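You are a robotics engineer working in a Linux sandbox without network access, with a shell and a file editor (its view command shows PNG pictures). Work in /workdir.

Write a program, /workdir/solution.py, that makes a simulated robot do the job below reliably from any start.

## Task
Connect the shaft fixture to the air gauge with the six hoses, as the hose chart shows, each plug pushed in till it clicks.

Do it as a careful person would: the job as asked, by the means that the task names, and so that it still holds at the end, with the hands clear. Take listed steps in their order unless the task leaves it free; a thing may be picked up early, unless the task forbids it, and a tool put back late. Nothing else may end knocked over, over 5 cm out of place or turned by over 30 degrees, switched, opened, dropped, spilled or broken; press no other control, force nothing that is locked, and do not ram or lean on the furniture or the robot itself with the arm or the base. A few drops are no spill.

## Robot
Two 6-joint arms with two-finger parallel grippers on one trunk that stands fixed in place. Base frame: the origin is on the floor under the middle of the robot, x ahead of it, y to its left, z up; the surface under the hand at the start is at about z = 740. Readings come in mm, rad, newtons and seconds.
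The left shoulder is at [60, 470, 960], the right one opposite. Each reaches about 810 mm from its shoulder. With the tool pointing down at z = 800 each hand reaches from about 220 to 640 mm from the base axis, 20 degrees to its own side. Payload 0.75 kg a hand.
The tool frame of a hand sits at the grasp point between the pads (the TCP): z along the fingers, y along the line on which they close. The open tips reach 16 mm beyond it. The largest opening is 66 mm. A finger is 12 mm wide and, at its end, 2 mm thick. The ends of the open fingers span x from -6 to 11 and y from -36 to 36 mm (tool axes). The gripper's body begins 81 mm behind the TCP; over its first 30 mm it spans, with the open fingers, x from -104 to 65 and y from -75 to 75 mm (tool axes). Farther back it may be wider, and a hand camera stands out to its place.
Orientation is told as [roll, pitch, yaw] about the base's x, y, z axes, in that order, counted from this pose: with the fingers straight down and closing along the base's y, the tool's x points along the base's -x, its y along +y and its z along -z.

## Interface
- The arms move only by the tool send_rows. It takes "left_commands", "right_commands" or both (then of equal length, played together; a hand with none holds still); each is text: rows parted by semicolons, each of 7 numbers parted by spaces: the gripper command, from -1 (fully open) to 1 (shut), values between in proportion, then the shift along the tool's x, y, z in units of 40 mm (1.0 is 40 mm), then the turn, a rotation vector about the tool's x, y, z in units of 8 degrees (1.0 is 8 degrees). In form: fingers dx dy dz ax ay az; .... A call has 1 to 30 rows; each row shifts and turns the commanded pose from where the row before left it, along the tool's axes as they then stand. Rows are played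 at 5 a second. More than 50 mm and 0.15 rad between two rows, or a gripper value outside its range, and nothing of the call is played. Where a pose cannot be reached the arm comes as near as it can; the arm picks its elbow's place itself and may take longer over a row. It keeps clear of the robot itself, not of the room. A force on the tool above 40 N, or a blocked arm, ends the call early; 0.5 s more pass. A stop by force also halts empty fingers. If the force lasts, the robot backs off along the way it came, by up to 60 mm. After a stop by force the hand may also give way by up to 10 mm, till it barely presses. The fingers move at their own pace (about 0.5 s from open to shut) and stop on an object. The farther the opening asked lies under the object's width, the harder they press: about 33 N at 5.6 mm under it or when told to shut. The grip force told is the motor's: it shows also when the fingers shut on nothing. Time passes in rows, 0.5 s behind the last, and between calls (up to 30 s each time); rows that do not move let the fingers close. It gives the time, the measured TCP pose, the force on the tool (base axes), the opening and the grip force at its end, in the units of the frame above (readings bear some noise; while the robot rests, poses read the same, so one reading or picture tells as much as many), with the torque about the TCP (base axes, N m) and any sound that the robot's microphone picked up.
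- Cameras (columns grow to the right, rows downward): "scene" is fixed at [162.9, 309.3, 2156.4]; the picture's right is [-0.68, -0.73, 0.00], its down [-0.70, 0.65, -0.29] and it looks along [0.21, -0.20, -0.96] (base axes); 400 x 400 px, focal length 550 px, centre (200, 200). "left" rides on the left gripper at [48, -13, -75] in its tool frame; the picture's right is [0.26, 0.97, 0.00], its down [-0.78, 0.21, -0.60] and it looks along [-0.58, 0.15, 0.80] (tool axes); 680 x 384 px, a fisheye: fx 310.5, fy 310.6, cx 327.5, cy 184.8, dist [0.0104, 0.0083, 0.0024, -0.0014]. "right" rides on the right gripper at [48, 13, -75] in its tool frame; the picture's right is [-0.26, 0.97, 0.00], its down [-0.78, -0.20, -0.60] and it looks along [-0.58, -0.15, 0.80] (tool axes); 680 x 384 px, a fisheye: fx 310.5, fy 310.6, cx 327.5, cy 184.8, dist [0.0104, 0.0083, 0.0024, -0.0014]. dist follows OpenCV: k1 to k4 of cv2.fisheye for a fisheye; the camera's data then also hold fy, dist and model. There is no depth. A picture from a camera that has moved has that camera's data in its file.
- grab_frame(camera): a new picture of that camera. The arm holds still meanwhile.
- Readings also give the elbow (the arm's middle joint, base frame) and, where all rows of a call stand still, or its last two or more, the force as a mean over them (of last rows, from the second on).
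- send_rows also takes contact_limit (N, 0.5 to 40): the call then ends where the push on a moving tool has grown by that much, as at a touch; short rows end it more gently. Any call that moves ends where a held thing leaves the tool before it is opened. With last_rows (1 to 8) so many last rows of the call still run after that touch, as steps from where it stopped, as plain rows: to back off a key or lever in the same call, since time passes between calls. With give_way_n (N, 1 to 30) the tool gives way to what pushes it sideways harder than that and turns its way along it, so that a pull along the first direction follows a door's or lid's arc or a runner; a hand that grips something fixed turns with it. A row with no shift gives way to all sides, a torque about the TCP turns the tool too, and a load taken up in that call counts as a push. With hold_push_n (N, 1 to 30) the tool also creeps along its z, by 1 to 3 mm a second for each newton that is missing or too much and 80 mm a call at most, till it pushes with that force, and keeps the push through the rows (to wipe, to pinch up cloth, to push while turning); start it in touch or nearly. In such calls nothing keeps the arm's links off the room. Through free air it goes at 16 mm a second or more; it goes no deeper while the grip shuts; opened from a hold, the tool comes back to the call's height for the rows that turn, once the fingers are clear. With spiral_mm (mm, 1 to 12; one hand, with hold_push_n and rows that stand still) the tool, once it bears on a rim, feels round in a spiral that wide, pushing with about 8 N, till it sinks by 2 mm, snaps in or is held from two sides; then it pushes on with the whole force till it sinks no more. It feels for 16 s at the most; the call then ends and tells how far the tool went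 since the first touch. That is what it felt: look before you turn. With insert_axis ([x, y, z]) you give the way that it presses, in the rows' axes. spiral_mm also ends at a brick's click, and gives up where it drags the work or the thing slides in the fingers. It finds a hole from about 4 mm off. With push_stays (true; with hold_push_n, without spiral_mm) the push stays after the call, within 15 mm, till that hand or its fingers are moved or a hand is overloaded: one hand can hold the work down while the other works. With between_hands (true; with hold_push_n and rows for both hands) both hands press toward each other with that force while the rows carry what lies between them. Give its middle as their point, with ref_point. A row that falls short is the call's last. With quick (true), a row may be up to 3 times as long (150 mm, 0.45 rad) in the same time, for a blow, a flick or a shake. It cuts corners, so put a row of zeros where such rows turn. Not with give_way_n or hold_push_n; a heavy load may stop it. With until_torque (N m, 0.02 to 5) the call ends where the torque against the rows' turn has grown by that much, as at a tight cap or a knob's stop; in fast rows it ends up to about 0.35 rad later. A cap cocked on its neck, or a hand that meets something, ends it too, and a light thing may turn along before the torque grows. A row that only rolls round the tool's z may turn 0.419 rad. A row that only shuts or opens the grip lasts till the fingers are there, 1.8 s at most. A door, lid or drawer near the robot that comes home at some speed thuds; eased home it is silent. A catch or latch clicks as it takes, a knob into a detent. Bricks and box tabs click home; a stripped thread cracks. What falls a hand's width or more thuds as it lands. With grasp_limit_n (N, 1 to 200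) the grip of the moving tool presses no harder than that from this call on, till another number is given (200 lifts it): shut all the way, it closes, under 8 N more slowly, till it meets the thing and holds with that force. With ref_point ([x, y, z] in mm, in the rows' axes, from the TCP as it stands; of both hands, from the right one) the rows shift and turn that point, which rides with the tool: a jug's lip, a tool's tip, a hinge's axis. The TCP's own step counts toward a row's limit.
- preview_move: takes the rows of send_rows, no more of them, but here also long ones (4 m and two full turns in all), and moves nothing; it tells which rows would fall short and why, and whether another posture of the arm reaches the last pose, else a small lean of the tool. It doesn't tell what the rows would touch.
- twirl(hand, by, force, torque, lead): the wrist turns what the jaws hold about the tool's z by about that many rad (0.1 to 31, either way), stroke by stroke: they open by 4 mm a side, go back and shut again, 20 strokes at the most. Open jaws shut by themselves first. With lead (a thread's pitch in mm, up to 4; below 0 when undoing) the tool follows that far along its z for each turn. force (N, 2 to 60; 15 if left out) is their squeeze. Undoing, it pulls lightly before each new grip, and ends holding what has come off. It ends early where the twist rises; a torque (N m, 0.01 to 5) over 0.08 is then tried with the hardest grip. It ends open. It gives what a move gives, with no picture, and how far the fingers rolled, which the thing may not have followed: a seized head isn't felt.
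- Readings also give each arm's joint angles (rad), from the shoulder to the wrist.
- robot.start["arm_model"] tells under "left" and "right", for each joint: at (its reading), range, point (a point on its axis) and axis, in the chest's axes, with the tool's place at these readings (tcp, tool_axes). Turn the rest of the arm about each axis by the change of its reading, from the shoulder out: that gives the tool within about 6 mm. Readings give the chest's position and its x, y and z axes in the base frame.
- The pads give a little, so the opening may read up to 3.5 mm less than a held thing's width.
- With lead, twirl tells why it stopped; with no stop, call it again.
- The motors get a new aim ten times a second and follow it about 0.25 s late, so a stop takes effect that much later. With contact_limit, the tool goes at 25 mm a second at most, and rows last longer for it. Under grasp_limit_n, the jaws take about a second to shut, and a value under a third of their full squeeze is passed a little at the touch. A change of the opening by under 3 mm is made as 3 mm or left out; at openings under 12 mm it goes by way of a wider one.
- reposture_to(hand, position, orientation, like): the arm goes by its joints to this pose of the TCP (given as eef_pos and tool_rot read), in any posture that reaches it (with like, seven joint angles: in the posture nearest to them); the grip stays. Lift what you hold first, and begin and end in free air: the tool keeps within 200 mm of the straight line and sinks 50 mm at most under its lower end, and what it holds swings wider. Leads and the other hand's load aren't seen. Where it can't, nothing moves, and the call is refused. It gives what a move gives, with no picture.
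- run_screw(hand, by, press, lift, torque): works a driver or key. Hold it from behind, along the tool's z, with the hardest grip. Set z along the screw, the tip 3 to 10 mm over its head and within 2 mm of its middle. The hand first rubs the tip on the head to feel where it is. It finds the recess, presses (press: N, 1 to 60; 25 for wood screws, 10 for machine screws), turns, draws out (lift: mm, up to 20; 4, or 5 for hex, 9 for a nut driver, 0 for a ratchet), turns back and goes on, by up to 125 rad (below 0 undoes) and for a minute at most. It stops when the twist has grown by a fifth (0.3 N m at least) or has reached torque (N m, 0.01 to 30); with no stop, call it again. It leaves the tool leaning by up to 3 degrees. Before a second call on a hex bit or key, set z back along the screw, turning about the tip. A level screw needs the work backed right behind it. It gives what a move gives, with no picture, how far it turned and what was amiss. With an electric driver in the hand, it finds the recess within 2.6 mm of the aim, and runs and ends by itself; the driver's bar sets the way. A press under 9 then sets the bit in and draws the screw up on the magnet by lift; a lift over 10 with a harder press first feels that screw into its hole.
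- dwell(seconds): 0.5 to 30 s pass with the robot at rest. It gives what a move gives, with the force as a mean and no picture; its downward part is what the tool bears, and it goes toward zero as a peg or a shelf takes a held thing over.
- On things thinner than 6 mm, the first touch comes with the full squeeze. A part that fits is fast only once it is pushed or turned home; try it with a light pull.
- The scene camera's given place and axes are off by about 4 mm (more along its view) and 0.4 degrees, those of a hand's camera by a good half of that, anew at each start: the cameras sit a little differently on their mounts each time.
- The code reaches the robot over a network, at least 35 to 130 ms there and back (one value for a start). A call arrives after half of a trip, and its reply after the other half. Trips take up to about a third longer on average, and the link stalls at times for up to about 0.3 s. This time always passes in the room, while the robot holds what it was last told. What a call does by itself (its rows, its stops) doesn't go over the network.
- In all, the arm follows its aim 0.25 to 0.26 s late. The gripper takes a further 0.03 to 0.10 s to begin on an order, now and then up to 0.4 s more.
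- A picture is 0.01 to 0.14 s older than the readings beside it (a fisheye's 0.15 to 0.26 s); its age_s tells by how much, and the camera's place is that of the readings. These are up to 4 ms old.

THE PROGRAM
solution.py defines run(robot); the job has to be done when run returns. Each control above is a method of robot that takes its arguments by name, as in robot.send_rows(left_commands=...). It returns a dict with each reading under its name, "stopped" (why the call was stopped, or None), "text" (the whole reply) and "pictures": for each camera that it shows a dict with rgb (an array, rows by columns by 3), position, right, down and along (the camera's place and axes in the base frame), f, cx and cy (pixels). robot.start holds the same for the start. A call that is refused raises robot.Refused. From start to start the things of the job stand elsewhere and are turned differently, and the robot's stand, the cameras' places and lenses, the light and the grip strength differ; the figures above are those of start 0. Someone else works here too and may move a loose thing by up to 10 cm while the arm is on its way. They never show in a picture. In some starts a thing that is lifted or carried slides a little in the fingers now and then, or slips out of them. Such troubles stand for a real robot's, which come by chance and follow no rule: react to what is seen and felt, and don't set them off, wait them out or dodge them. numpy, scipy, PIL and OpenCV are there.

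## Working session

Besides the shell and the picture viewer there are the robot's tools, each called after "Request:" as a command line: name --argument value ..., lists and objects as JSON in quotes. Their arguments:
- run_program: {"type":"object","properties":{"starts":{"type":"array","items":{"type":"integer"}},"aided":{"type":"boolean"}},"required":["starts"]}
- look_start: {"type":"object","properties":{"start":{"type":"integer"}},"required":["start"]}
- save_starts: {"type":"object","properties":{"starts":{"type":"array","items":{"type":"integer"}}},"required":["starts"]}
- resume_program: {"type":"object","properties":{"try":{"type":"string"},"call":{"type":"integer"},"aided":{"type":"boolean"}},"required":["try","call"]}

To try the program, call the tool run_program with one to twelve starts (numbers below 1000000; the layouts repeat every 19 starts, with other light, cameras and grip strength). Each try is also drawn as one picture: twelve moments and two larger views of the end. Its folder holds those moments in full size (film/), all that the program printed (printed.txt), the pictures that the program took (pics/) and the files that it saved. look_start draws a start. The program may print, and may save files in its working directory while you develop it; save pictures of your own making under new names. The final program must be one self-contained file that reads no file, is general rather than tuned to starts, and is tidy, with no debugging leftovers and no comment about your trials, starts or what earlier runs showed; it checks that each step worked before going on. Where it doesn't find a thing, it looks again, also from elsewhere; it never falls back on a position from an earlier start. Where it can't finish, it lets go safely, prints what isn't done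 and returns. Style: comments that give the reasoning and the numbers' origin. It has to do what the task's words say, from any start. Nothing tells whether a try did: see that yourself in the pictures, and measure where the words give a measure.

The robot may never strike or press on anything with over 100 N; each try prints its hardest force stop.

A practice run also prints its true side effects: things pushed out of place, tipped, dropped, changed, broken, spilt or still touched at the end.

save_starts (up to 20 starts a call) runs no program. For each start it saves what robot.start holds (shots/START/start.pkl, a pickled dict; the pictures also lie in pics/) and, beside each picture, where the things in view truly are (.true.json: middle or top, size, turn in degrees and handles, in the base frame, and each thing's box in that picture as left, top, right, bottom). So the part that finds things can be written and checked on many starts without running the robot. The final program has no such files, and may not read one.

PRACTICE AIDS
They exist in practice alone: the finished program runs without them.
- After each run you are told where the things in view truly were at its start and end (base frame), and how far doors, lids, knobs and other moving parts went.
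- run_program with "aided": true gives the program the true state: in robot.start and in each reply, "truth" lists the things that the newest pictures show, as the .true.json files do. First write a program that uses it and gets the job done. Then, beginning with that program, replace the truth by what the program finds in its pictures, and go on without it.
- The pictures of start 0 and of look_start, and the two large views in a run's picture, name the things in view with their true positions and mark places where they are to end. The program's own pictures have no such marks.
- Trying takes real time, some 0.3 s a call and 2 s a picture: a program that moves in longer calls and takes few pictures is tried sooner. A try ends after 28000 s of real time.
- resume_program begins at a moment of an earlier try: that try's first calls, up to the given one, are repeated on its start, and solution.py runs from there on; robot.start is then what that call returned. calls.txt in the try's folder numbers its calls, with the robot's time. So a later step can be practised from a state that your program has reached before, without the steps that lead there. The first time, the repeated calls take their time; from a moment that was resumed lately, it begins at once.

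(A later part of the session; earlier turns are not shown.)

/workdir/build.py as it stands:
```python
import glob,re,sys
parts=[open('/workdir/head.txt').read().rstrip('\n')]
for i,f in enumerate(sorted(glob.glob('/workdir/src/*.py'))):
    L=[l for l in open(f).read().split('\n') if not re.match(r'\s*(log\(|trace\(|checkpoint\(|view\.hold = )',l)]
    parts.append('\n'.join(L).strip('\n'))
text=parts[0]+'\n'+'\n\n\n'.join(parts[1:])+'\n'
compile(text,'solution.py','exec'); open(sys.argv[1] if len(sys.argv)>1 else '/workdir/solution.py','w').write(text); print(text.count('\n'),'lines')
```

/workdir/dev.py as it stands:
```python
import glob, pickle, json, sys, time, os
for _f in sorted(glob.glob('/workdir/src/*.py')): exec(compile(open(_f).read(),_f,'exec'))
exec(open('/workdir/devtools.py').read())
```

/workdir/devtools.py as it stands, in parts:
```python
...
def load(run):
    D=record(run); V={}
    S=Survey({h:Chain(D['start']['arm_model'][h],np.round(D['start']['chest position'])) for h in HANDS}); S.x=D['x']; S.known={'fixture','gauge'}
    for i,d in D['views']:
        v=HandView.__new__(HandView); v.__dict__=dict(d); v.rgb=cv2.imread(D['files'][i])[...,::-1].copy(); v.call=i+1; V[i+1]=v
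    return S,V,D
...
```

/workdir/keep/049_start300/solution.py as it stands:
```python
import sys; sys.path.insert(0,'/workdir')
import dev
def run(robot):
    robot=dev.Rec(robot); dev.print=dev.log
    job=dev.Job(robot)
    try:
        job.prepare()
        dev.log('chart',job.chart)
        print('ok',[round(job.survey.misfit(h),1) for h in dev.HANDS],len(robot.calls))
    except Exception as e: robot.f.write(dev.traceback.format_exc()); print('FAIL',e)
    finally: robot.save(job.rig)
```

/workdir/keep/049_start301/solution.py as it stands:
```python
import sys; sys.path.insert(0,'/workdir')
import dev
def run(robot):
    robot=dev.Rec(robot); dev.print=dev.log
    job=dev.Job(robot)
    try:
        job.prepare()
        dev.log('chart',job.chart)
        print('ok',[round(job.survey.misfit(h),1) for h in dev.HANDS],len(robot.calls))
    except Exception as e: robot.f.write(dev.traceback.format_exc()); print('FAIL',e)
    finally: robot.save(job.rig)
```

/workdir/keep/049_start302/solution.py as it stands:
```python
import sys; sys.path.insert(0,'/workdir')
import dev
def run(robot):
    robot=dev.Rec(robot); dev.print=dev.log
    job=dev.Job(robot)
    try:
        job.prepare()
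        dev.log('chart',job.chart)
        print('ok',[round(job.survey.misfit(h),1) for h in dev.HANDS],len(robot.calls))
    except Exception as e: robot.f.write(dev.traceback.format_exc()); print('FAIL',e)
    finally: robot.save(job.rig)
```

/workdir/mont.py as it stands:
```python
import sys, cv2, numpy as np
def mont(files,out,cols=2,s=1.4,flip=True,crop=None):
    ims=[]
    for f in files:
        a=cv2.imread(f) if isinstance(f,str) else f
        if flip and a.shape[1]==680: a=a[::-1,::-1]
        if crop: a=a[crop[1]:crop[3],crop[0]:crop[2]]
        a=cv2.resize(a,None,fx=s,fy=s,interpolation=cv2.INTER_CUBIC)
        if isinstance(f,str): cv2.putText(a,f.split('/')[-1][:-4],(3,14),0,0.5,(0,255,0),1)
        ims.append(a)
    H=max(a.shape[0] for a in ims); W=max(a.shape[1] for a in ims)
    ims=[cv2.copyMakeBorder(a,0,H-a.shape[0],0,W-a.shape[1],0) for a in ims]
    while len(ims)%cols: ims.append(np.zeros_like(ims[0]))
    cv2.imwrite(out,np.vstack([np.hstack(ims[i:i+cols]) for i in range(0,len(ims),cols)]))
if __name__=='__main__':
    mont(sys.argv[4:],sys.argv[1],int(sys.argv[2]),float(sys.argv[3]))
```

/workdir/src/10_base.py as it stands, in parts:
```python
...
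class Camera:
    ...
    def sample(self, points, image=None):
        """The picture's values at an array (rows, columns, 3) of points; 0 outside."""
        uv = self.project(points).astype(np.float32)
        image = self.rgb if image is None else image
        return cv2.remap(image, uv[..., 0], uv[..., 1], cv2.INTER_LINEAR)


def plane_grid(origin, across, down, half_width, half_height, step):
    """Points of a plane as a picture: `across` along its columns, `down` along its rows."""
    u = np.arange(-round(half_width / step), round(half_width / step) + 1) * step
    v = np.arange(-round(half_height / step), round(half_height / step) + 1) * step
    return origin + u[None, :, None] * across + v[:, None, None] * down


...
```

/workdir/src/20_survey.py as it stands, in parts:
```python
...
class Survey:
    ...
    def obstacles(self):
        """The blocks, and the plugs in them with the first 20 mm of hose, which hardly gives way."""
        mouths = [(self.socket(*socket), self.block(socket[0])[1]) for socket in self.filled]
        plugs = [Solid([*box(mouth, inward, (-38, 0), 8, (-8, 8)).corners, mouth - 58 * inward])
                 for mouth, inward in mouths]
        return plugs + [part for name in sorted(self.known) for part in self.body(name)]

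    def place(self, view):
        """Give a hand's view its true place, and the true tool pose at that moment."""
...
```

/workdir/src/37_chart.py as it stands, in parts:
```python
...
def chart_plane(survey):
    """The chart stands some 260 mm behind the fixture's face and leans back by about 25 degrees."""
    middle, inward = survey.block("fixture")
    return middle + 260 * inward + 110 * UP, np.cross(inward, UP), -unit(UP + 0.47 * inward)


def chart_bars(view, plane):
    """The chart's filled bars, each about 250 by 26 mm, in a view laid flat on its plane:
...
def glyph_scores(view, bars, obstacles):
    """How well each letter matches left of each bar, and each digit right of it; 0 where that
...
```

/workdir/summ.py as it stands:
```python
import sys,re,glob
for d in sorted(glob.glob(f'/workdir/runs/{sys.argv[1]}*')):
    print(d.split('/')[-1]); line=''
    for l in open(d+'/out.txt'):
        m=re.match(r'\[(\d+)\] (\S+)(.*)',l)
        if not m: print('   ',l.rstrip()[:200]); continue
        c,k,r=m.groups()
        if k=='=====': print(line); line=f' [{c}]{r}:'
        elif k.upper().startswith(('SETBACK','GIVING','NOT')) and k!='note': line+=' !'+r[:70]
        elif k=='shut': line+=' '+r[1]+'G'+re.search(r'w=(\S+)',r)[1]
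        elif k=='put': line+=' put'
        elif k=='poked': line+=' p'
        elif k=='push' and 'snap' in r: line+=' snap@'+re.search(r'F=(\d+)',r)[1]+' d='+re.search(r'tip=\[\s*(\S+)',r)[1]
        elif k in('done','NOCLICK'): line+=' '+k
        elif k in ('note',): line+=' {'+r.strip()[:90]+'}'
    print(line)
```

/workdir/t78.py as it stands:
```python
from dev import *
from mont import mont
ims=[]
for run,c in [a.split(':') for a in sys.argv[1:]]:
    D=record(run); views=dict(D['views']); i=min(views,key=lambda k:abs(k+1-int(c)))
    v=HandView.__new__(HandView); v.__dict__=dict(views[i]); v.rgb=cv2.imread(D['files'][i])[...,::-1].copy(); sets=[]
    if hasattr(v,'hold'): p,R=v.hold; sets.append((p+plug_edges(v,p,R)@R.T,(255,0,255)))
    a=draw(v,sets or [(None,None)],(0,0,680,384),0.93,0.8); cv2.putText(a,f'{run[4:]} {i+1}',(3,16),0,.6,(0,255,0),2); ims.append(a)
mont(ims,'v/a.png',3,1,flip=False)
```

Request:
run_program --starts '[87,92,300,306,307,308,309,310,311,312,313,314]'

```text
start 87: the program ran to its end; ended at 95 s after 68 calls; force stops 0; side effects: none; picture: runs/050_start87/film.png
truly, at the start (base frame, mm): red air hose middle [291.0, 28.0, 743.0]; red hose plug middle [389.0, 117.0, 747.0], turned -141.0 degrees; red hose plug middle [417.0, 68.0, 747.0], turned -155.0 degrees; blue air hose middle [295.0, -216.0, 743.0]; blue hose plug middle [393.0, -127.0, 747.0], turned 31.0 degrees; blue hose plug middle [421.0, -176.0, 747.0], turned -151.0 degrees; yellow air hose middle [309.0, 228.0, 743.0]; yellow hose plug middle [441.0, 223.0, 747.0], turned 167.0 degrees; yellow hose plug middle [428.0, 169.0, 747.0], turned 166.0 degrees; green air hose middle [417.0, -529.0, 743.0]; green hose plug middle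 [515.0, -440.0, 747.0], turned -142.0 degrees; green hose plug middle [543.0, -489.0, 747.0], turned -157.0 degrees; black air hose middle [358.0, -117.0, 743.0]; black hose plug middle [476.0, -57.0, 747.0], turned -158.0 degrees; black hose plug middle [490.0, -112.0, 747.0], turned -170.0 degrees; white air hose middle [332.0, -312.0, 743.0]
truly, at the end (base frame, mm): red air hose middle [291.0, 28.0, 743.0]; red hose plug middle [389.0, 117.0, 747.0], turned -141.0 degrees; red hose plug middle [417.0, 68.0, 747.0], turned -155.0 degrees; blue air hose middle [295.0, -216.0, 743.0]; blue hose plug middle [393.0, -127.0, 747.0], turned 31.0 degrees; blue hose plug middle [421.0, -176.0, 747.0], turned -151.0 degrees; yellow air hose middle [309.0, 228.0, 743.0]; yellow hose plug middle [441.0, 223.0, 747.0], turned 167.0 degrees; yellow hose plug middle [428.0, 169.0, 747.0], turned 166.0 degrees; green air hose middle [417.0, -529.0, 743.0]; green hose plug middle [515.0, -440.0, 747.0], turned -142.0 degrees; green hose plug middle [543.0, -489.0, 747.0], turned -157.0 degrees; black air hose middle [358.0, -117.0, 743.0]; black hose plug middle [476.0, -57.0, 747.0], turned -158.0 degrees; black hose plug middle [490.0, -112.0, 747.0], turned -170.0 degrees; white air hose middle [332.0, -312.0, 743.0]
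ok [0.4, 0.6] 68

start 92: the program ran to its end; ended at 92 s after 66 calls; force stops 0; side effects: none; picture: runs/050_start92/film.png
truly, at the start (base frame, mm): red air hose middle [283.0, 63.0, 744.0]; red hose plug middle [401.0, 119.0, 747.0], turned 119.0 degrees; red hose plug middle [416.0, 65.0, 747.0], turned 170.0 degrees; blue air hose middle [273.0, -102.0, 743.0]; blue hose plug middle [397.0, -148.0, 747.0], turned 157.0 degrees; blue hose plug middle [367.0, -195.0, 747.0], turned 143.0 degrees; yellow air hose middle [358.0, 164.0, 743.0]; yellow hose plug middle [480.0, 216.0, 747.0], turned -169.0 degrees; yellow hose plug middle [490.0, 161.0, 747.0], turned -168.0 degrees; green air hose middle [298.0, -396.0, 743.0]; green hose plug middle [431.0, -376.0, 747.0], turned -165.0 degrees; green hose plug middle [422.0, -430.0, 747.0], turned -175.0 degrees; black air hose middle [288.0, 12.0, 745.0]; black hose plug middle [415.0, -22.0, 747.0], turned -35.0 degrees; black hose plug middle [391.0, -72.0, 747.0], turned -159.0 degrees; white air hose middle [318.0, -272.0, 743.0]
truly, at the end (base frame, mm): red air hose middle [283.0, 63.0, 744.0]; red hose plug middle [401.0, 119.0, 747.0], turned 119.0 degrees; red hose plug middle [416.0, 65.0, 747.0], turned 170.0 degrees; blue air hose middle [273.0, -102.0, 743.0]; blue hose plug middle [397.0, -148.0, 747.0], turned 157.0 degrees; blue hose plug middle [367.0, -195.0, 747.0], turned 143.0 degrees; yellow air hose middle [358.0, 164.0, 743.0]; yellow hose plug middle [480.0, 216.0, 747.0], turned -169.0 degrees; yellow hose plug middle [490.0, 161.0, 747.0], turned -168.0 degrees; green air hose middle [298.0, -396.0, 743.0]; green hose plug middle [431.0, -376.0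, 747.0], turned -165.0 degrees; green hose plug middle [422.0, -430.0, 747.0], turned -175.0 degrees; black air hose middle [288.0, 12.0, 745.0]; black hose plug middle [415.0, -22.0, 747.0], turned -35.0 degrees; black hose plug middle [391.0, -72.0, 747.0], turned -159.0 degrees; white air hose middle [318.0, -272.0, 743.0]
ok [0.4, 0.5] 66

start 300: the program ran to its end; ended at 88 s after 66 calls; force stops 0; side effects: none; picture: runs/050_start300/film.png
truly, at the start (base frame, mm): red air hose middle [363.0, 134.0, 743.0]; red hose plug middle [489.0, 91.0, 747.0], turned 163.0 degrees; red hose plug middle [458.0, 44.0, 747.0], turned 152.0 degrees; blue air hose middle [305.0, -155.0, 743.0]; blue hose plug middle [437.0, -152.0, 747.0], turned 179.0 degrees; blue hose plug middle [426.0, -207.0, 747.0], turned 165.0 degrees; yellow air hose middle [421.0, 224.0, 743.0]; yellow hose plug middle [547.0, 260.0, 747.0], turned 180.0 degrees; yellow hose plug middle [552.0, 204.0, 747.0], turned -172.0 degrees; green air hose middle [339.0, -477.0, 743.0]; green hose plug middle [442.0, -394.0, 747.0], turned -145.0 degrees; green hose plug middle [467.0, -444.0, 747.0], turned -160.0 degrees; black air hose middle [341.0, -32.0, 743.0]; black hose plug middle [470.0, -3.0, 747.0], turned -171.0 degrees; black hose plug middle [470.0, -59.0, 747.0], turned 174.0 degrees; white air hose middle [351.0, -269.0, 743.0]
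truly, at the end (base frame, mm): red air hose middle [363.0, 134.0, 743.0]; red hose plug middle [489.0, 91.0, 747.0], turned 163.0 degrees; red hose plug middle [458.0, 44.0, 747.0], turned 152.0 degrees; blue air hose middle [305.0, -155.0, 743.0]; blue hose plug middle [437.0, -152.0, 747.0], turned 179.0 degrees; blue hose plug middle [426.0, -207.0, 747.0], turned 165.0 degrees; yellow air hose middle [421.0, 224.0, 743.0]; yellow hose plug middle [547.0, 260.0, 747.0], turned 180.0 degrees; yellow hose plug middle [552.0, 204.0, 747.0], turned -172.0 degrees; green air hose middle [339.0, -477.0, 743.0]; green hose plug middle [442.0, -394.0, 747.0], turned -145.0 degrees; green hose plug middle [467.0, -444.0, 747.0], turned -160.0 degrees; black air hose middle [341.0, -32.0, 743.0]; black hose plug middle [470.0, -3.0, 747.0], turned -171.0 degrees; black hose plug middle [470.0, -59.0, 747.0], turned 174.0 degrees; white air hose middle [351.0, -269.0, 743.0]
ok [0.4, 0.5] 66

start 306: the program ran to its end; ended at 89 s after 66 calls; force stops 0; side effects: none; picture: runs/050_start306/film.png
truly, at the start (base frame, mm): red air hose middle [325.0, 102.0, 745.0]; red hose plug middle [458.0, 111.0, 747.0], turned 111.0 degrees; red hose plug middle [447.0, 53.0, 747.0], turned 54.0 degrees; blue air hose middle [348.0, -110.0, 743.0]; blue hose plug middle [480.0, -114.0, 747.0], turned 175.0 degrees; blue hose plug middle [466.0, -169.0, 747.0], turned 162.0 degrees; yellow air hose middle [358.0, 245.0, 743.0]; yellow hose plug middle [486.0, 279.0, 747.0], turned -176.0 degrees; yellow hose plug middle [489.0, 224.0, 747.0], turned -177.0 degrees; green air hose middle [450.0, -510.0, 743.0]; green hose plug middle [554.0, -428.0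, 747.0], turned -145.0 degrees; green hose plug middle [579.0, -478.0, 747.0], turned -160.0 degrees; black air hose middle [357.0, 23.0, 743.0]; black hose plug middle [484.0, -13.0, 747.0], turned 143.0 degrees; black hose plug middle [459.0, -63.0, 747.0], turned 140.0 degrees; white air hose middle [297.0, -227.0, 743.0]
truly, at the end (base frame, mm): red air hose middle [325.0, 102.0, 745.0]; red hose plug middle [458.0, 111.0, 747.0], turned 111.0 degrees; red hose plug middle [447.0, 53.0, 747.0], turned 54.0 degrees; blue air hose middle [348.0, -110.0, 743.0]; blue hose plug middle [480.0, -114.0, 747.0], turned 175.0 degrees; blue hose plug middle [466.0, -169.0, 747.0], turned 162.0 degrees; yellow air hose middle [358.0, 245.0, 743.0]; yellow hose plug middle [486.0, 279.0, 747.0], turned -176.0 degrees; yellow hose plug middle [489.0, 224.0, 747.0], turned -177.0 degrees; green air hose middle [450.0, -510.0, 743.0]; green hose plug middle [554.0, -428.0, 747.0], turned -145.0 degrees; green hose plug middle [579.0, -478.0, 747.0], turned -160.0 degrees; black air hose middle [357.0, 23.0, 743.0]; black hose plug middle [484.0, -13.0, 747.0], turned 143.0 degrees; black hose plug middle [459.0, -63.0, 747.0], turned 140.0 degrees; white air hose middle [297.0, -227.0, 743.0]
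ok [0.6, 1.2] 66

start 307: the program ran to its end; ended at 89 s after 66 calls; force stops 0; side effects: none; picture: runs/050_start307/film.png
truly, at the start (base frame, mm): red air hose middle [309.0, 53.0, 743.0]; red hose plug middle [436.0, 86.0, 747.0], turned -169.0 degrees; red hose plug middle [439.0, 30.0, 747.0], turned 178.0 degrees; blue air hose middle [317.0, -95.0, 746.0]; blue hose plug middle [435.0, -146.0, 747.0], turned -98.0 degrees; blue hose plug middle [411.0, -194.0, 747.0], turned -139.0 degrees; yellow air hose middle [320.0, 311.0, 743.0]; yellow hose plug middle [443.0, 264.0, 747.0], turned 148.0 degrees; yellow hose plug middle [413.0, 217.0, 747.0], turned 146.0 degrees; green air hose middle [352.0, -399.0, 743.0]; green hose plug middle [481.0, -370.0, 747.0], turned -171.0 degrees; green hose plug middle [481.0, -426.0, 747.0], turned 174.0 degrees; black air hose middle [329.0, -53.0, 744.0]; black hose plug middle [453.0, -7.0, 747.0], turned 110.0 degrees; black hose plug middle [461.0, -62.0, 747.0], turned 102.0 degrees; white air hose middle [288.0, -267.0, 743.0]
truly, at the end (base frame, mm): red air hose middle [309.0, 53.0, 743.0]; red hose plug middle [436.0, 86.0, 747.0], turned -169.0 degrees; red hose plug middle [439.0, 30.0, 747.0], turned 178.0 degrees; blue air hose middle [317.0, -95.0, 746.0]; blue hose plug middle [435.0, -146.0, 747.0], turned -98.0 degrees; blue hose plug middle [411.0, -194.0, 747.0], turned -139.0 degrees; yellow air hose middle [320.0, 311.0, 743.0]; yellow hose plug middle [443.0, 264.0, 747.0], turned 148.0 degrees; yellow hose plug middle [413.0, 217.0, 747.0], turned 146.0 degrees; green air hose middle [352.0, -399.0, 743.0]; green hose plug middle [481.0, -370.0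, 747.0], turned -171.0 degrees; green hose plug middle [481.0, -426.0, 747.0], turned 174.0 degrees; black air hose middle [329.0, -53.0, 744.0]; black hose plug middle [453.0, -7.0, 747.0], turned 110.0 degrees; black hose plug middle [461.0, -62.0, 747.0], turned 102.0 degrees; white air hose middle [288.0, -267.0, 743.0]
ok [0.5, 0.6] 66

start 308: the program ran to its end; ended at 91 s after 66 calls; force stops 0; side effects: none; picture: runs/050_start308/film.png
truly, at the start (base frame, mm): red air hose middle [362.0, 144.0, 745.0]; red hose plug middle [482.0, 94.0, 747.0], turned -111.0 degrees; red hose plug middle [453.0, 46.0, 747.0], turned -152.0 degrees; blue air hose middle [280.0, -197.0, 744.0]; blue hose plug middle [390.0, -125.0, 747.0], turned -120.0 degrees; blue hose plug middle [411.0, -175.0, 747.0], turned 19.0 degrees; yellow air hose middle [310.0, 248.0, 745.0]; yellow hose plug middle [445.0, 235.0, 747.0], turned 89.0 degrees; yellow hose plug middle [422.0, 187.0, 747.0], turned 112.0 degrees; green air hose middle [403.0, -530.0, 743.0]; green hose plug middle [496.0, -436.0, 747.0], turned -138.0 degrees; green hose plug middle [526.0, -483.0, 747.0], turned -153.0 degrees; black air hose middle [335.0, -68.0, 743.0]; black hose plug middle [460.0, -65.0, 747.0], turned -173.0 degrees; black hose plug middle [459.0, -121.0, 747.0], turned 110.0 degrees; white air hose middle [315.0, -238.0, 744.0]
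truly, at the end (base frame, mm): red air hose middle [362.0, 144.0, 745.0]; red hose plug middle [482.0, 94.0, 747.0], turned -111.0 degrees; red hose plug middle [453.0, 46.0, 747.0], turned -152.0 degrees; blue air hose middle [280.0, -197.0, 744.0]; blue hose plug middle [390.0, -125.0, 747.0], turned -120.0 degrees; blue hose plug middle [411.0, -175.0, 747.0], turned 19.0 degrees; yellow air hose middle [310.0, 248.0, 745.0]; yellow hose plug middle [445.0, 235.0, 747.0], turned 89.0 degrees; yellow hose plug middle [422.0, 187.0, 747.0], turned 112.0 degrees; green air hose middle [403.0, -530.0, 743.0]; green hose plug middle [496.0, -436.0, 747.0], turned -138.0 degrees; green hose plug middle [526.0, -483.0, 747.0], turned -153.0 degrees; black air hose middle [335.0, -68.0, 743.0]; black hose plug middle [460.0, -65.0, 747.0], turned -173.0 degrees; black hose plug middle [459.0, -121.0, 747.0], turned 110.0 degrees; white air hose middle [315.0, -238.0, 744.0]
ok [0.4, 0.9] 66

start 309: the program ran to its end; ended at 97 s after 66 calls; force stops 0; side effects: none; picture: runs/050_start309/film.png
truly, at the start (base frame, mm): red air hose middle [405.0, 187.0, 744.0]; red hose plug middle [531.0, 228.0, 747.0], turned 131.0 degrees; red hose plug middle [536.0, 173.0, 747.0], turned 166.0 degrees; blue air hose middle [282.0, -189.0, 745.0]; blue hose plug middle [392.0, -115.0, 747.0], turned 27.0 degrees; blue hose plug middle [407.0, -154.0, 747.0], turned 26.0 degrees; yellow air hose middle [294.0, 136.0, 743.0]; yellow hose plug middle [414.0, 190.0, 747.0], turned -147.0 degrees; yellow hose plug middle [426.0, 136.0, 747.0], turned -166.0 degrees; green air hose middle [304.0, -437.0, 743.0]; green hose plug middle [426.0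, -386.0, 747.0], turned -161.0 degrees; green hose plug middle [436.0, -441.0, 747.0], turned -176.0 degrees; black air hose middle [359.0, 31.0, 743.0]; black hose plug middle [487.0, 65.0, 747.0], turned -169.0 degrees; black hose plug middle [489.0, 9.0, 747.0], turned 176.0 degrees; white air hose middle [350.0, -191.0, 744.0]
truly, at the end (base frame, mm): red air hose middle [405.0, 187.0, 744.0]; red hose plug middle [531.0, 228.0, 747.0], turned 131.0 degrees; red hose plug middle [536.0, 173.0, 747.0], turned 166.0 degrees; blue air hose middle [282.0, -189.0, 745.0]; blue hose plug middle [392.0, -115.0, 747.0], turned 27.0 degrees; blue hose plug middle [407.0, -154.0, 747.0], turned 26.0 degrees; yellow air hose middle [294.0, 136.0, 743.0]; yellow hose plug middle [414.0, 190.0, 747.0], turned -147.0 degrees; yellow hose plug middle [426.0, 136.0, 747.0], turned -166.0 degrees; green air hose middle [304.0, -437.0, 743.0]; green hose plug middle [426.0, -386.0, 747.0], turned -161.0 degrees; green hose plug middle [436.0, -441.0, 747.0], turned -176.0 degrees; black air hose middle [359.0, 31.0, 743.0]; black hose plug middle [487.0, 65.0, 747.0], turned -169.0 degrees; black hose plug middle [489.0, 9.0, 747.0], turned 176.0 degrees; white air hose middle [350.0, -191.0, 744.0]
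ok [0.4, 0.5] 66

start 310: the program ran to its end; ended at 87 s after 66 calls; force stops 0; side effects: none; picture: runs/050_start310/film.png
truly, at the start (base frame, mm): red air hose middle [311.0, 128.0, 743.0]; red hose plug middle [445.0, 135.0, 747.0], turned -93.0 degrees; red hose plug middle [431.0, 81.0, 747.0], turned 157.0 degrees; blue air hose middle [361.0, -232.0, 743.0]; blue hose plug middle [464.0, -150.0, 747.0], turned -144.0 degrees; blue hose plug middle [489.0, -200.0, 747.0], turned -158.0 degrees; yellow air hose middle [417.0, 200.0, 743.0]; yellow hose plug middle [514.0, 282.0, 747.0], turned -125.0 degrees; yellow hose plug middle [547.0, 237.0, 747.0], turned -135.0 degrees; green air hose middle [370.0, -480.0, 743.0]; green hose plug middle [482.0, -409.0, 747.0], turned -151.0 degrees; green hose plug middle [502.0, -462.0, 747.0], turned -167.0 degrees; black air hose middle [331.0, 33.0, 743.0]; black hose plug middle [462.0, 25.0, 747.0], turned -179.0 degrees; black hose plug middle [448.0, -29.0, 747.0], turned 169.0 degrees; white air hose middle [306.0, -368.0, 743.0]
truly, at the end (base frame, mm): red air hose middle [311.0, 128.0, 743.0]; red hose plug middle [445.0, 135.0, 747.0], turned -93.0 degrees; red hose plug middle [431.0, 81.0, 747.0], turned 157.0 degrees; blue air hose middle [361.0, -232.0, 743.0]; blue hose plug middle [464.0, -150.0, 747.0], turned -144.0 degrees; blue hose plug middle [489.0, -200.0, 747.0], turned -158.0 degrees; yellow air hose middle [417.0, 200.0, 743.0]; yellow hose plug middle [514.0, 282.0, 747.0], turned -125.0 degrees; yellow hose plug middle [547.0, 237.0, 747.0], turned -135.0 degrees; green air hose middle [370.0, -480.0, 743.0]; green hose plug middle [482.0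, -409.0, 747.0], turned -151.0 degrees; green hose plug middle [502.0, -462.0, 747.0], turned -167.0 degrees; black air hose middle [331.0, 33.0, 743.0]; black hose plug middle [462.0, 25.0, 747.0], turned -179.0 degrees; black hose plug middle [448.0, -29.0, 747.0], turned 169.0 degrees; white air hose middle [306.0, -368.0, 743.0]
ok [0.4, 0.4] 66

start 311: the program ran to its end; ended at 110 s after 83 calls; force stops 0; side effects: none; picture: runs/050_start311/film.png
truly, at the start (base frame, mm): red air hose middle [280.0, 74.0, 743.0]; red hose plug middle [409.0, 98.0, 747.0], turned -173.0 degrees; red hose plug middle [408.0, 42.0, 747.0], turned 174.0 degrees; blue air hose middle [367.0, -149.0, 743.0]; blue hose plug middle [496.0, -122.0, 747.0], turned -171.0 degrees; blue hose plug middle [495.0, -178.0, 747.0], turned 175.0 degrees; yellow air hose middle [399.0, 248.0, 743.0]; yellow hose plug middle [524.0, 206.0, 747.0], turned 150.0 degrees; yellow hose plug middle [496.0, 158.0, 747.0], turned 149.0 degrees; green air hose middle [281.0, -389.0, 743.0]; green hose plug middle [413.0, -400.0, 747.0], turned 172.0 degrees; green hose plug middle [396.0, -454.0, 747.0], turned 156.0 degrees; black air hose middle [352.0, 6.0, 743.0]; black hose plug middle [486.0, 18.0, 747.0], turned 176.0 degrees; black hose plug middle [473.0, -36.0, 747.0], turned 162.0 degrees; white air hose middle [295.0, -253.0, 743.0]
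truly, at the end (base frame, mm): red air hose middle [280.0, 74.0, 743.0]; red hose plug middle [409.0, 98.0, 747.0], turned -173.0 degrees; red hose plug middle [408.0, 42.0, 747.0], turned 174.0 degrees; blue air hose middle [367.0, -149.0, 743.0]; blue hose plug middle [496.0, -122.0, 747.0], turned -171.0 degrees; blue hose plug middle [495.0, -178.0, 747.0], turned 175.0 degrees; yellow air hose middle [399.0, 248.0, 743.0]; yellow hose plug middle [524.0, 206.0, 747.0], turned 150.0 degrees; yellow hose plug middle [496.0, 158.0, 747.0], turned 149.0 degrees; green air hose middle [281.0, -389.0, 743.0]; green hose plug middle [413.0, -400.0, 747.0], turned 172.0 degrees; green hose plug middle [396.0, -454.0, 747.0], turned 156.0 degrees; black air hose middle [352.0, 6.0, 743.0]; black hose plug middle [486.0, 18.0, 747.0], turned 176.0 degrees; black hose plug middle [473.0, -36.0, 747.0], turned 162.0 degrees; white air hose middle [295.0, -253.0, 743.0]
ok [0.3, 0.5] 83

start 312: the program ran to its end; ended at 90 s after 66 calls; force stops 0; side effects: none; picture: runs/050_start312/film.png
truly, at the start (base frame, mm): red air hose middle [325.0, 96.0, 746.0]; red hose plug middle [451.0, 122.0, 747.0], turned 149.0 degrees; red hose plug middle [457.0, 66.0, 747.0], turned 131.0 degrees; blue air hose middle [291.0, -96.0, 743.0]; blue hose plug middle [420.0, -130.0, 747.0], turned 178.0 degrees; blue hose plug middle [393.0, -179.0, 747.0], turned 151.0 degrees; yellow air hose middle [289.0, 116.0, 744.0]; yellow hose plug middle [375.0, 207.0, 747.0], turned 142.0 degrees; yellow hose plug middle [416.0, 168.0, 747.0], turned 31.0 degrees; green air hose middle [314.0, -439.0, 743.0]; green hose plug middle [437.0, -391.0, 747.0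], turned -163.0 degrees; green hose plug middle [446.0, -446.0, 747.0], turned -178.0 degrees; black air hose middle [356.0, -14.0, 743.0]; black hose plug middle [485.0, 14.0, 747.0], turned -169.0 degrees; black hose plug middle [487.0, -42.0, 747.0], turned 175.0 degrees; white air hose middle [283.0, -318.0, 743.0]
truly, at the end (base frame, mm): red air hose middle [325.0, 96.0, 746.0]; red hose plug middle [451.0, 122.0, 747.0], turned 149.0 degrees; red hose plug middle [457.0, 66.0, 747.0], turned 131.0 degrees; blue air hose middle [291.0, -96.0, 743.0]; blue hose plug middle [420.0, -130.0, 747.0], turned 178.0 degrees; blue hose plug middle [393.0, -179.0, 747.0], turned 151.0 degrees; yellow air hose middle [289.0, 116.0, 744.0]; yellow hose plug middle [375.0, 207.0, 747.0], turned 142.0 degrees; yellow hose plug middle [416.0, 168.0, 747.0], turned 31.0 degrees; green air hose middle [314.0, -439.0, 743.0]; green hose plug middle [437.0, -391.0, 747.0], turned -163.0 degrees; green hose plug middle [446.0, -446.0, 747.0], turned -178.0 degrees; black air hose middle [356.0, -14.0, 743.0]; black hose plug middle [485.0, 14.0, 747.0], turned -169.0 degrees; black hose plug middle [487.0, -42.0, 747.0], turned 175.0 degrees; white air hose middle [283.0, -318.0, 743.0]
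ok [0.4, 0.6] 66

start 313: the program ran to its end; ended at 93 s after 66 calls; force stops 0; side effects: none; picture: runs/050_start313/film.png
truly, at the start (base frame, mm): red air hose middle [338.0, 39.0, 743.0]; red hose plug middle [461.0, 86.0, 747.0], turned -162.0 degrees; red hose plug middle [469.0, 31.0, 747.0], turned -176.0 degrees; blue air hose middle [362.0, -223.0, 743.0]; blue hose plug middle [476.0, -157.0, 747.0], turned -154.0 degrees; blue hose plug middle [493.0, -211.0, 747.0], turned -165.0 degrees; yellow air hose middle [424.0, 245.0, 743.0]; yellow hose plug middle [556.0, 241.0, 747.0], turned 167.0 degrees; yellow hose plug middle [542.0, 187.0, 747.0], turned 166.0 degrees; green air hose middle [399.0, -326.0, 745.0]; green hose plug middle [518.0, -368.0, 747.0], turned 85.0 degrees; green hose plug middle [486.0, -414.0, 747.0], turned 178.0 degrees; black air hose middle [303.0, -121.0, 743.0]; black hose plug middle [404.0, -35.0, 747.0], turned -143.0 degrees; black hose plug middle [430.0, -85.0, 747.0], turned -158.0 degrees; white air hose middle [277.0, -338.0, 743.0]
truly, at the end (base frame, mm): red air hose middle [338.0, 39.0, 743.0]; red hose plug middle [461.0, 86.0, 747.0], turned -162.0 degrees; red hose plug middle [469.0, 31.0, 747.0], turned -176.0 degrees; blue air hose middle [362.0, -223.0, 743.0]; blue hose plug middle [476.0, -157.0, 747.0], turned -154.0 degrees; blue hose plug middle [493.0, -211.0, 747.0], turned -165.0 degrees; yellow air hose middle [424.0, 245.0, 743.0]; yellow hose plug middle [556.0, 241.0, 747.0], turned 167.0 degrees; yellow hose plug middle [542.0, 187.0, 747.0], turned 166.0 degrees; green air hose middle [399.0, -326.0, 745.0]; green hose plug middle [518.0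, -368.0, 747.0], turned 85.0 degrees; green hose plug middle [486.0, -414.0, 747.0], turned 178.0 degrees; black air hose middle [303.0, -121.0, 743.0]; black hose plug middle [404.0, -35.0, 747.0], turned -143.0 degrees; black hose plug middle [430.0, -85.0, 747.0], turned -158.0 degrees; white air hose middle [277.0, -338.0, 743.0]
ok [0.3, 0.8] 66

start 314: the program ran to its end; ended at 92 s after 66 calls; force stops 0; side effects: none; picture: runs/050_start314/film.png
truly, at the start (base frame, mm): red air hose middle [299.0, 34.0, 746.0]; red hose plug middle [417.0, 103.0, 747.0], turned 18.0 degrees; red hose plug middle [426.0, 46.0, 747.0], turned 23.0 degrees; blue air hose middle [276.0, -209.0, 746.0]; blue hose plug middle [375.0, -120.0, 747.0], turned 29.0 degrees; blue hose plug middle [405.0, -176.0, 747.0], turned 26.0 degrees; yellow air hose middle [362.0, 208.0, 743.0]; yellow hose plug middle [484.0, 258.0, 747.0], turned -169.0 degrees; yellow hose plug middle [494.0, 203.0, 747.0], turned -170.0 degrees; green air hose middle [387.0, -482.0, 743.0]; green hose plug middle [485.0, -393.0, 747.0], turned -141.0 degrees; green hose plug middle [513.0, -441.0, 747.0], turned -156.0 degrees; black air hose middle [332.0, 44.0, 745.0]; black hose plug middle [451.0, -12.0, 747.0], turned 139.0 degrees; black hose plug middle [418.0, -56.0, 747.0], turned 69.0 degrees; white air hose middle [335.0, -213.0, 744.0]
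truly, at the end (base frame, mm): red air hose middle [299.0, 34.0, 746.0]; red hose plug middle [417.0, 103.0, 747.0], turned 18.0 degrees; red hose plug middle [426.0, 46.0, 747.0], turned 23.0 degrees; blue air hose middle [276.0, -209.0, 746.0]; blue hose plug middle [375.0, -120.0, 747.0], turned 29.0 degrees; blue hose plug middle [405.0, -176.0, 747.0], turned 26.0 degrees; yellow air hose middle [362.0, 208.0, 743.0]; yellow hose plug middle [484.0, 258.0, 747.0], turned -169.0 degrees; yellow hose plug middle [494.0, 203.0, 747.0], turned -170.0 degrees; green air hose middle [387.0, -482.0, 743.0]; green hose plug middle [485.0, -393.0, 747.0], turned -141.0 degrees; green hose plug middle [513.0, -441.0, 747.0], turned -156.0 degrees; black air hose middle [332.0, 44.0, 745.0]; black hose plug middle [451.0, -12.0, 747.0], turned 139.0 degrees; black hose plug middle [418.0, -56.0, 747.0], turned 69.0 degrees; white air hose middle [335.0, -213.0, 744.0]
ok [0.6, 1.8] 66
```

```bash
cd /workdir && python build.py && python summ.py 050 | cut -c1-420
```

```text
2346 lines
050_start300
 {calibrated left fixture 6 0 0.4} {calibrated right gauge 6 0 0.3} {calibrated right fixture 2 0 0.5} {chart [0, 4, 5, 3, 2, 1] [1, 0, 3, 2, 5, 4] 0.0 0.87 5} {chart [0, 1, 2, 3, 4, 5] [1, 0, 3, 2, 5, 4] 1.6 1.69 5}
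050_start306
 {calibrated left fixture 6 0 0.6} {calibrated right gauge 6 0 1.3} {calibrated right fixture 2 0 1.2} {chart [0, 4, 2, 3, 1, 5] [1, 0, 3, 2, 5, 4] 0.0 0.82 5} {chart [0, 1, 2, 3, 4, 5] [1, 0, 3, 2, 5, 4] 1.69 1.54 5}
050_start307
 {calibrated left fixture 6 0 0.5} {calibrated right gauge 6 0 0.3} {calibrated right fixture 2 0 0.6} {chart [0, 1, 2, 3, 4, 5] [1, 0, 3, 2, 5, 4] 0.0 0.8 5} {chart [0, 1, 2, 3, 4, 5] [1, 0, 3, 2, 5, 4] 1.49 1.62 5}
050_start308
 {calibrated left fixture 6 0 0.4} {calibrated right gauge 6 0 0.6} {calibrated right fixture 2 0 0.9} {chart [0, 1, 2, 3, 4, 5] [1, 0, 3, 2, 5, 4] 1.76 0.96 5} {chart [0, 1, 2, 3, 4, 5] [1, 0, 3, 2, 5, 4] 3.65 2.15 5}
050_start309
 {calibrated left fixture 6 0 0.5} {calibrated right gauge 6 0 0.3} {calibrated right fixture 2 0 0.5} {chart [0, 1, 2, 3, 4, 5] [1, 0, 3, 2, 5, 4] 1.48 0.83 5} {chart [0, 1, 2, 3, 4, 5] [1, 0, 3, 2, 5, 4] 3.43 1.48 5}
050_start310
 {calibrated left fixture 6 0 0.3} {calibrated right gauge 6 1 0.4} {calibrated right fixture 2 0 0.4} {chart [0, 1, 2, 3, 4, 5] [1, 0, 3, 2, 5, 4] 2.07 1.01 5} {chart [0, 1, 2, 3, 4, 5] [1, 0, 3, 2, 5, 4] 4.13 2.04 5}
050_start311
 {calibrated left fixture 6 0 0.3} {calibrated right gauge 6 0 0.4} {calibrated right fixture 2 0 0.5} {chart [0, 1, 2, 3, 4, 5] [1, 0, 3, 2, 5, 4] 0.0 0.0 5} {chart [0, 1, 2, 3, 4, 5] [1, 0, 3, 2, 5, 4] 0.0 0.0 5} {chart [0, 1, 2, 3, 4, 5] [1, 0, 3, 2, 5, 4] 0.0 0.0 5} {chart [0, 1, 2, 3, 4, 5] [1, 0, 3, 2, 5, 4] 0.0 0.0 5} {chart [0, 1, 2, 3, 4, 5] [4, 0, 3, 2, 5, 1] 0.0 0.0 5} {chart [5, 1, 2, 3, 4, 0] [4, 0, 3, 2
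050_start312
 {calibrated left fixture 6 0 0.4} {calibrated right gauge 6 0 0.3} {calibrated right fixture 2 0 0.6} {chart [0, 1, 2, 3, 4, 5] [1, 0, 3, 2, 5, 4] 1.82 0.83 5} {chart [0, 1, 2, 3, 4, 5] [1, 0, 3, 2, 5, 4] 3.44 1.53 5}
050_start313
 {calibrated left fixture 6 0 0.3} {calibrated right gauge 6 0 0.6} {calibrated right fixture 2 0 0.8} {chart [0, 1, 5, 4, 3, 2] [1, 0, 3, 2, 5, 4] 0.0 0.81 5} {chart [0, 1, 2, 3, 4, 5] [1, 0, 3, 2, 5, 4] 1.64 1.86 5}
050_start314
 {calibrated left fixture 6 0 0.6} {calibrated right gauge 6 0 0.7} {calibrated right fixture 2 0 1.8} {chart [0, 1, 2, 3, 4, 5] [1, 0, 3, 2, 5, 4] 1.18 0.88 5} {chart [0, 1, 2, 3, 4, 5] [1, 0, 3, 2, 5, 4] 1.76 1.59 5}
050_start87
 {calibrated left fixture 6 0 0.4} {calibrated right gauge 6 0 0.6} {calibrated right fixture 2 0 0.6} {chart [0, 1, 2, 3, 4, 5] [1, 0, 3, 5, 4, 2] 0.91 0.0 5} {chart [0, 1, 2, 3, 4, 5] [1, 0, 3, 2, 5, 4] 1.79 1.0 5} {chart [0, 1, 2, 3, 4, 5] [1, 0, 3, 2, 5, 4] 2.61 1.52 5}
050_start92
 {calibrated left fixture 6 0 0.4} {calibrated right gauge 6 0 0.5} {calibrated right fixture 2 0 0.5} {chart [0, 1, 2, 3, 4, 5] [1, 0, 3, 2, 5, 4] 0.0 0.88 5} {chart [0, 1, 2, 3, 4, 5] [1, 0, 3, 2, 5, 4] 1.55 1.68 5}
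```

```bash
cd /workdir && for d in runs/050*; do cp -r $d keep/; done; grep -v "scan\|calib " runs/050_start311/out.txt | cut -c1-330; cat src/37_chart.py; python t78.py 050_start311:64 050_start311:66 050_start311:68 050_start311:70 050_start311:81 050_start311:83
```

```text
[22] note calibrated left fixture 6 0 0.3
[47] note calibrated right gauge 6 0 0.4
[55] note calibrated right fixture 2 0 0.5
[64] note chart [0, 1, 2, 3, 4, 5] [1, 0, 3, 2, 5, 4] 0.0 0.0 5
[66] note chart [0, 1, 2, 3, 4, 5] [1, 0, 3, 2, 5, 4] 0.0 0.0 5
[68] note chart [0, 1, 2, 3, 4, 5] [1, 0, 3, 2, 5, 4] 0.0 0.0 5
[70] note chart [0, 1, 2, 3, 4, 5] [1, 0, 3, 2, 5, 4] 0.0 0.0 5
[72] note chart [0, 1, 2, 3, 4, 5] [4, 0, 3, 2, 5, 1] 0.0 0.0 5
[74] note chart [5, 1, 2, 3, 4, 0] [4, 0, 3, 2, 5, 1] 0.0 0.0 5
[76] note chart [0, 1, 2, 3, 4, 5] [4, 0, 3, 2, 5, 1] 0.0 0.0 5
[76] Setback: the chart can't be read.
[79] note chart [5, 1, 2, 3, 0, 4] [4, 0, 3, 2, 5, 1] 0.0 0.0 5
[81] note chart [0, 1, 2, 3, 4, 5] [4, 0, 3, 2, 5, 1] 0.0 0.0 5
[83] note chart [0, 1, 2, 3, 4, 5] [1, 0, 3, 2, 5, 4] 2.41 1.65 5
[83] chart {'red': (('fixture', 0), ('gauge', 1)), 'blue': (('fixture', 1), ('gauge', 0)), 'yellow': (('fixture', 2), ('gauge', 3)), 'green': (('fixture', 3), ('gauge', 2)), 'black': (('fixture', 4), ('gauge', 5)), 'white': (('fixture', 5), ('gauge', 4))}
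# ==================================================================================================
# Reading the chart
# ==================================================================================================

# How much darker than the paper each bar is printed, in red, green and blue (as logarithms).
# The white bar is only an outline; it gets the letter and the number that are left over.
INKS = {"red": (0.15, 1.0, 1.0), "blue": (1.1, 0.7, 0.15), "yellow": (0.1, 0.2, 1.2),
        "green": (1.1, 0.45, 0.85), "black": (1.2, 1.2, 1.2)}
# The chart's condensed type, A to F and 1 to 6, as pen strokes on a grid of 9 x 9 points.
LETTERS = ("08 30 50 88 77 17", "18 10 60 71 73 54 14 64 75 77 68 18", "73 71 50 30 11 17 28 68 77 76",
           "10 60 71 77 68 18 10", "60 10 14 54 14 18 68", "60 10 14 54 14 18")
DIGITS = ("11 40 48", "02 11 20 50 71 73 26 08 78", "12 11 30 50 71 73 64 44 64 75 77 68 28 17 16",
          "68 60 40 06 07 87", "70 10 14 33 53 74 77 58 28 17 16", "71 60 20 11 17 38 58 77 74 53 33 14")


@functools.lru_cache(maxsize=None)
def glyphs(stroke):
    """In units of which a bar is 240 long: 24 high and 12 wide; more and less blurred."""
    image = np.full((8 * 29, 8 * 19), 255, np.uint8)
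    points = (np.array([[int(x), int(y)] for x, y in stroke.split()]) - [4, 4]) * [1.2, 2.55] + [9.5, 14.5]
    cv2.polylines(image, [np.rint(8 * points).astype(np.int32)], False, 0, 8 * 4)
    return [cv2.GaussianBlur(image.astype(np.float32), (0, 0), 8 * blur)[2::4, 2::4] for blur in (1.2, 1.7, 2.3)]


def chart_plane(survey):
    """The chart stands some 260 mm behind the fixture's face and leans back by about 25 degrees."""
    middle, inward = survey.block("fixture")
    return middle + 260 * inward + 110 * UP, np.cross(inward, UP), -unit(UP + 0.47 * inward)


def chart_bars(view, plane):
    """The chart's filled bars, each about 250 by 26 mm, in a view laid flat on its plane:
    colour -> left and right end."""
    step = 1.5
    grid = plane_grid(*plane, 350, 190, step)
    ink = cv2.morphologyEx(view.sample(grid, view.log_rgb), cv2.MORPH_BLACKHAT, np.ones((27, 1), np.uint8))
    inked = (ink.max(-1) > 0.45) & view.shows(grid)
    _, labels, stats, _ = cv2.connectedComponentsWithStats(inked.astype(np.uint8), connectivity=4)
    areas, bars = stats[:, cv2.CC_STAT_AREA] * step ** 2, {}
    for k in sorted(np.flatnonzero(areas > 1500)[1:], key=lambda k: areas[k]):
        points = grid[labels == k]
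        middle = points.mean(0)
        axes = np.linalg.svd(points - middle, full_matrices=False)[2][:2]
        axes *= np.sign(axes[0] @ plane[1])
        along, across = axes @ (points - middle).T
        if axes[0] @ plane[1] > 0.9 and 19 < np.ptp(across) < 34 and areas[k] > 0.75 * np.ptp(along) * np.ptp(across):
            tint = np.median(ink[labels == k], axis=0)
            colour = max(INKS, key=lambda colour: unit(INKS[colour]) @ tint)
            bars[colour] = middle + np.outer([along.min(), along.max()], axes[0])
    return bars


def glyph_scores(view, bars, obstacles):
    """How well each letter matches left of each bar, and each digit right of it; 0 where that
    place is hidden. The indices: side, colour, glyph. The right glyph misfits by 0.02 to 0.06."""
    scores = np.zeros((2, len(COLOURS), 6))
    whole = {colour: ends for colour, ends in bars.items() if 215 < np.linalg.norm(ends[1] - ends[0]) < 290}
    if len(whole) < 3:
        return scores
    for side, strokes in enumerate((LETTERS, DIGITS)):
        column = np.array([ends[side] for ends in whole.values()])
        down = np.linalg.svd(column - column.mean(0))[2][0]
        for colour, ends in whole.items():
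            along = (ends[1] - ends[0]) / 240
            grid = plane_grid(ends[side] + 25 * (2 * side - 1) * along, along,
                              -np.sign(down[2]) * down * np.linalg.norm(along), 13, 17, 0.5)
            middle = grid[8:-8:4, 12:-12:4]
            if view.behind_fingers(middle, 0.0).any() or any(part.hides(view.p, middle).any() for part in obstacles):
                continue
            patch = view.sample(grid).astype(np.float32).mean(-1)
            misfit = 1 - np.max([[cv2.matchTemplate(patch, glyph, cv2.TM_CCOEFF_NORMED).max()
                                  for glyph in glyphs(stroke)] for stroke in strokes], axis=1)
            if misfit.min() < 0.15:
                scores[side, COLOURS.index(colour)] = -np.log(misfit)
    return scores


def best_order(scores):
    """Each colour gets a glyph of its own. Gives these, and the lead over the next best choice."""
    orders = np.array(list(itertools.permutations(range(6))))
    totals = scores[np.arange(6), orders].sum(1)
    second, best = np.argsort(totals)[-2:]
    return orders[best].tolist(), totals[best] - totals[second]


def read_chart(arm):
    """Colour -> its socket on the fixture and on the gauge. The camera looks through the gap
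    between the fingers, which lies 9 degrees to the side; the gauge's tower may hide the
    numbers, so the views go round to the left till the reading leaves no doubt. One clear view
    gives a lead of 0.6 or more."""
    plane, scores = chart_plane(arm.rig.survey), 0
    target, lead = plane[0] - 50 * plane[1], 0
    for y, z in ((110, 1000), (170, 1010), (250, 1000), (60, 1030), (330, 980), (140, 950), (20, 970)):
        yaw = np.arctan2(target[1] - y, target[0] - 300) - np.radians(9) * arm.side
        pose = np.array([370.0, y, z]), tool_axes(np.radians(18), yaw)
        if not arm.reaches(*pose):
            continue
        arm.move(pose, rest=3)
        view = arm.look()
        bars = chart_bars(view, plane)
        if len(bars) >= 3:
            target = np.mean(list(bars.values()), axis=(0, 1))
        scores = scores + glyph_scores(view, bars, arm.rig.survey.obstacles())
        (letters, first_lead), (digits, second_lead) = map(best_order, scores)
        log("note", "chart", letters, digits, round(first_lead, 2), round(second_lead, 2), len(bars))
        lead = min(first_lead, second_lead)
        if lead > 1.2:
            break
    if lead < 0.45:
        raise Setback("the chart can't be read")
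    return {colour: (("fixture", letter), ("gauge", digit)) for colour, letter, digit in zip(COLOURS, letters, digits)}
```

View /workdir/v/a.png

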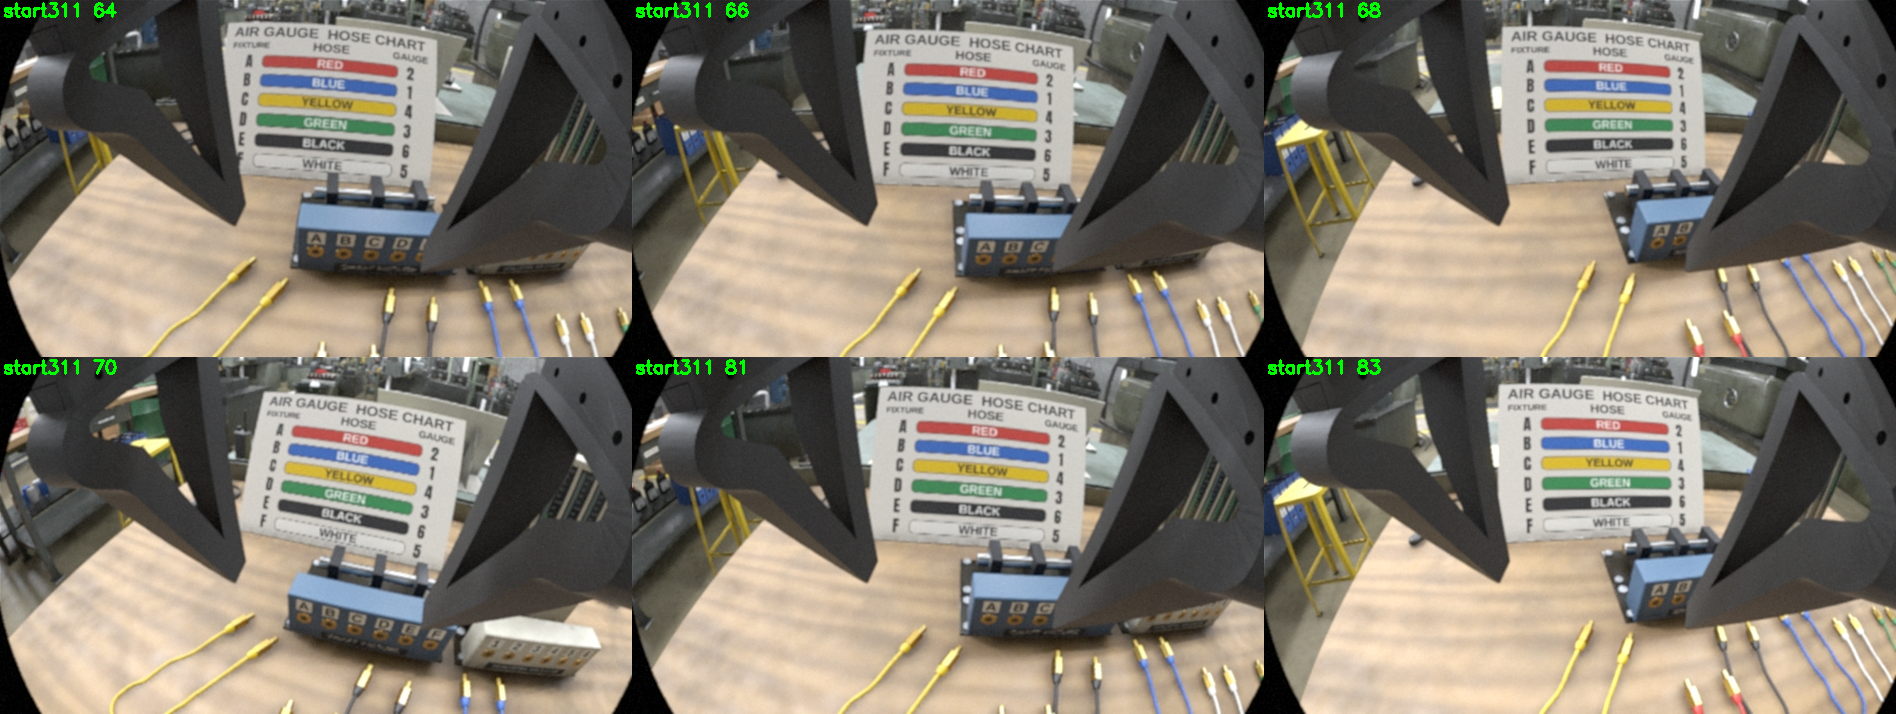

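```bash
cd /workdir && cat > t86.py <<'EOF'
from dev import *
from mont import mont
S,V,D=load('050_start311'); ims=[]
for c in (64,66,68,83):
    view=S.place(V[c]); plane=chart_plane(S); bars=chart_bars(view,plane)
    print(c,{k:(round(float(np.linalg.norm(e[1]-e[0]))),e.mean(0).round().tolist()) for k,e in bars.items()})
    print(glyph_scores(view,bars,S.obstacles()).max(-1))
    grid = plane_grid(*plane, 350, 190, 1.5)
    ink = cv2.morphologyEx(view.sample(grid, view.log_rgb), cv2.MORPH_BLACKHAT, np.ones((27, 1), np.uint8))
    ims+=[np.ascontiguousarray(view.sample(grid)[...,::-1]),(np.clip(ink*200,0,255)*(ink.max(-1)>0.45)[...,None]).astype(np.uint8)[...,::-1].copy()]
mont(ims,'v/a.png',4,1,flip=False)
EOF
python t86.py
```

```text
64 {'red': (104, [816.0, 49.0, 942.0]), 'green': (246, [771.0, 117.0, 845.0]), 'blue': (243, [801.0, 118.0, 910.0]), 'black': (248, [755.0, 118.0, 813.0]), 'yellow': (245, [786.0, 118.0, 878.0])}
[[0.   3.69 3.47 3.71 3.68 0.  ]
 [0.   4.87 4.07 3.55 3.29 0.  ]]
66 {'red': (104, [817.0, 54.0, 943.0]), 'green': (245, [771.0, 121.0, 846.0]), 'blue': (243, [801.0, 122.0, 911.0]), 'black': (248, [755.0, 121.0, 813.0]), 'yellow': (245, [786.0, 121.0, 879.0])}
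[[0.   4.07 3.02 4.04 4.47 0.  ]
 [0.   5.05 3.99 3.56 3.7  0.  ]]
68 {'red': (116, [815.0, 192.0, 941.0]), 'green': (245, [770.0, 126.0, 845.0]), 'blue': (242, [801.0, 127.0, 910.0]), 'black': (248, [755.0, 124.0, 813.0]), 'yellow': (245, [786.0, 127.0, 878.0])}
[[0.   3.81 3.27 3.99 3.92 0.  ]
 [0.   4.56 4.11 3.64 3.71 0.  ]]
83 {'red': (242, [816.0, 129.0, 941.0]), 'green': (245, [770.0, 126.0, 845.0]), 'blue': (243, [801.0, 128.0, 910.0]), 'black': (248, [755.0, 124.0, 812.0]), 'yellow': (245, [786.0, 127.0, 878.0])}
[[4.26 3.7  3.15 3.94 4.12 0.  ]
 [3.16 4.4  4.33 3.62 3.29 0.  ]]
```

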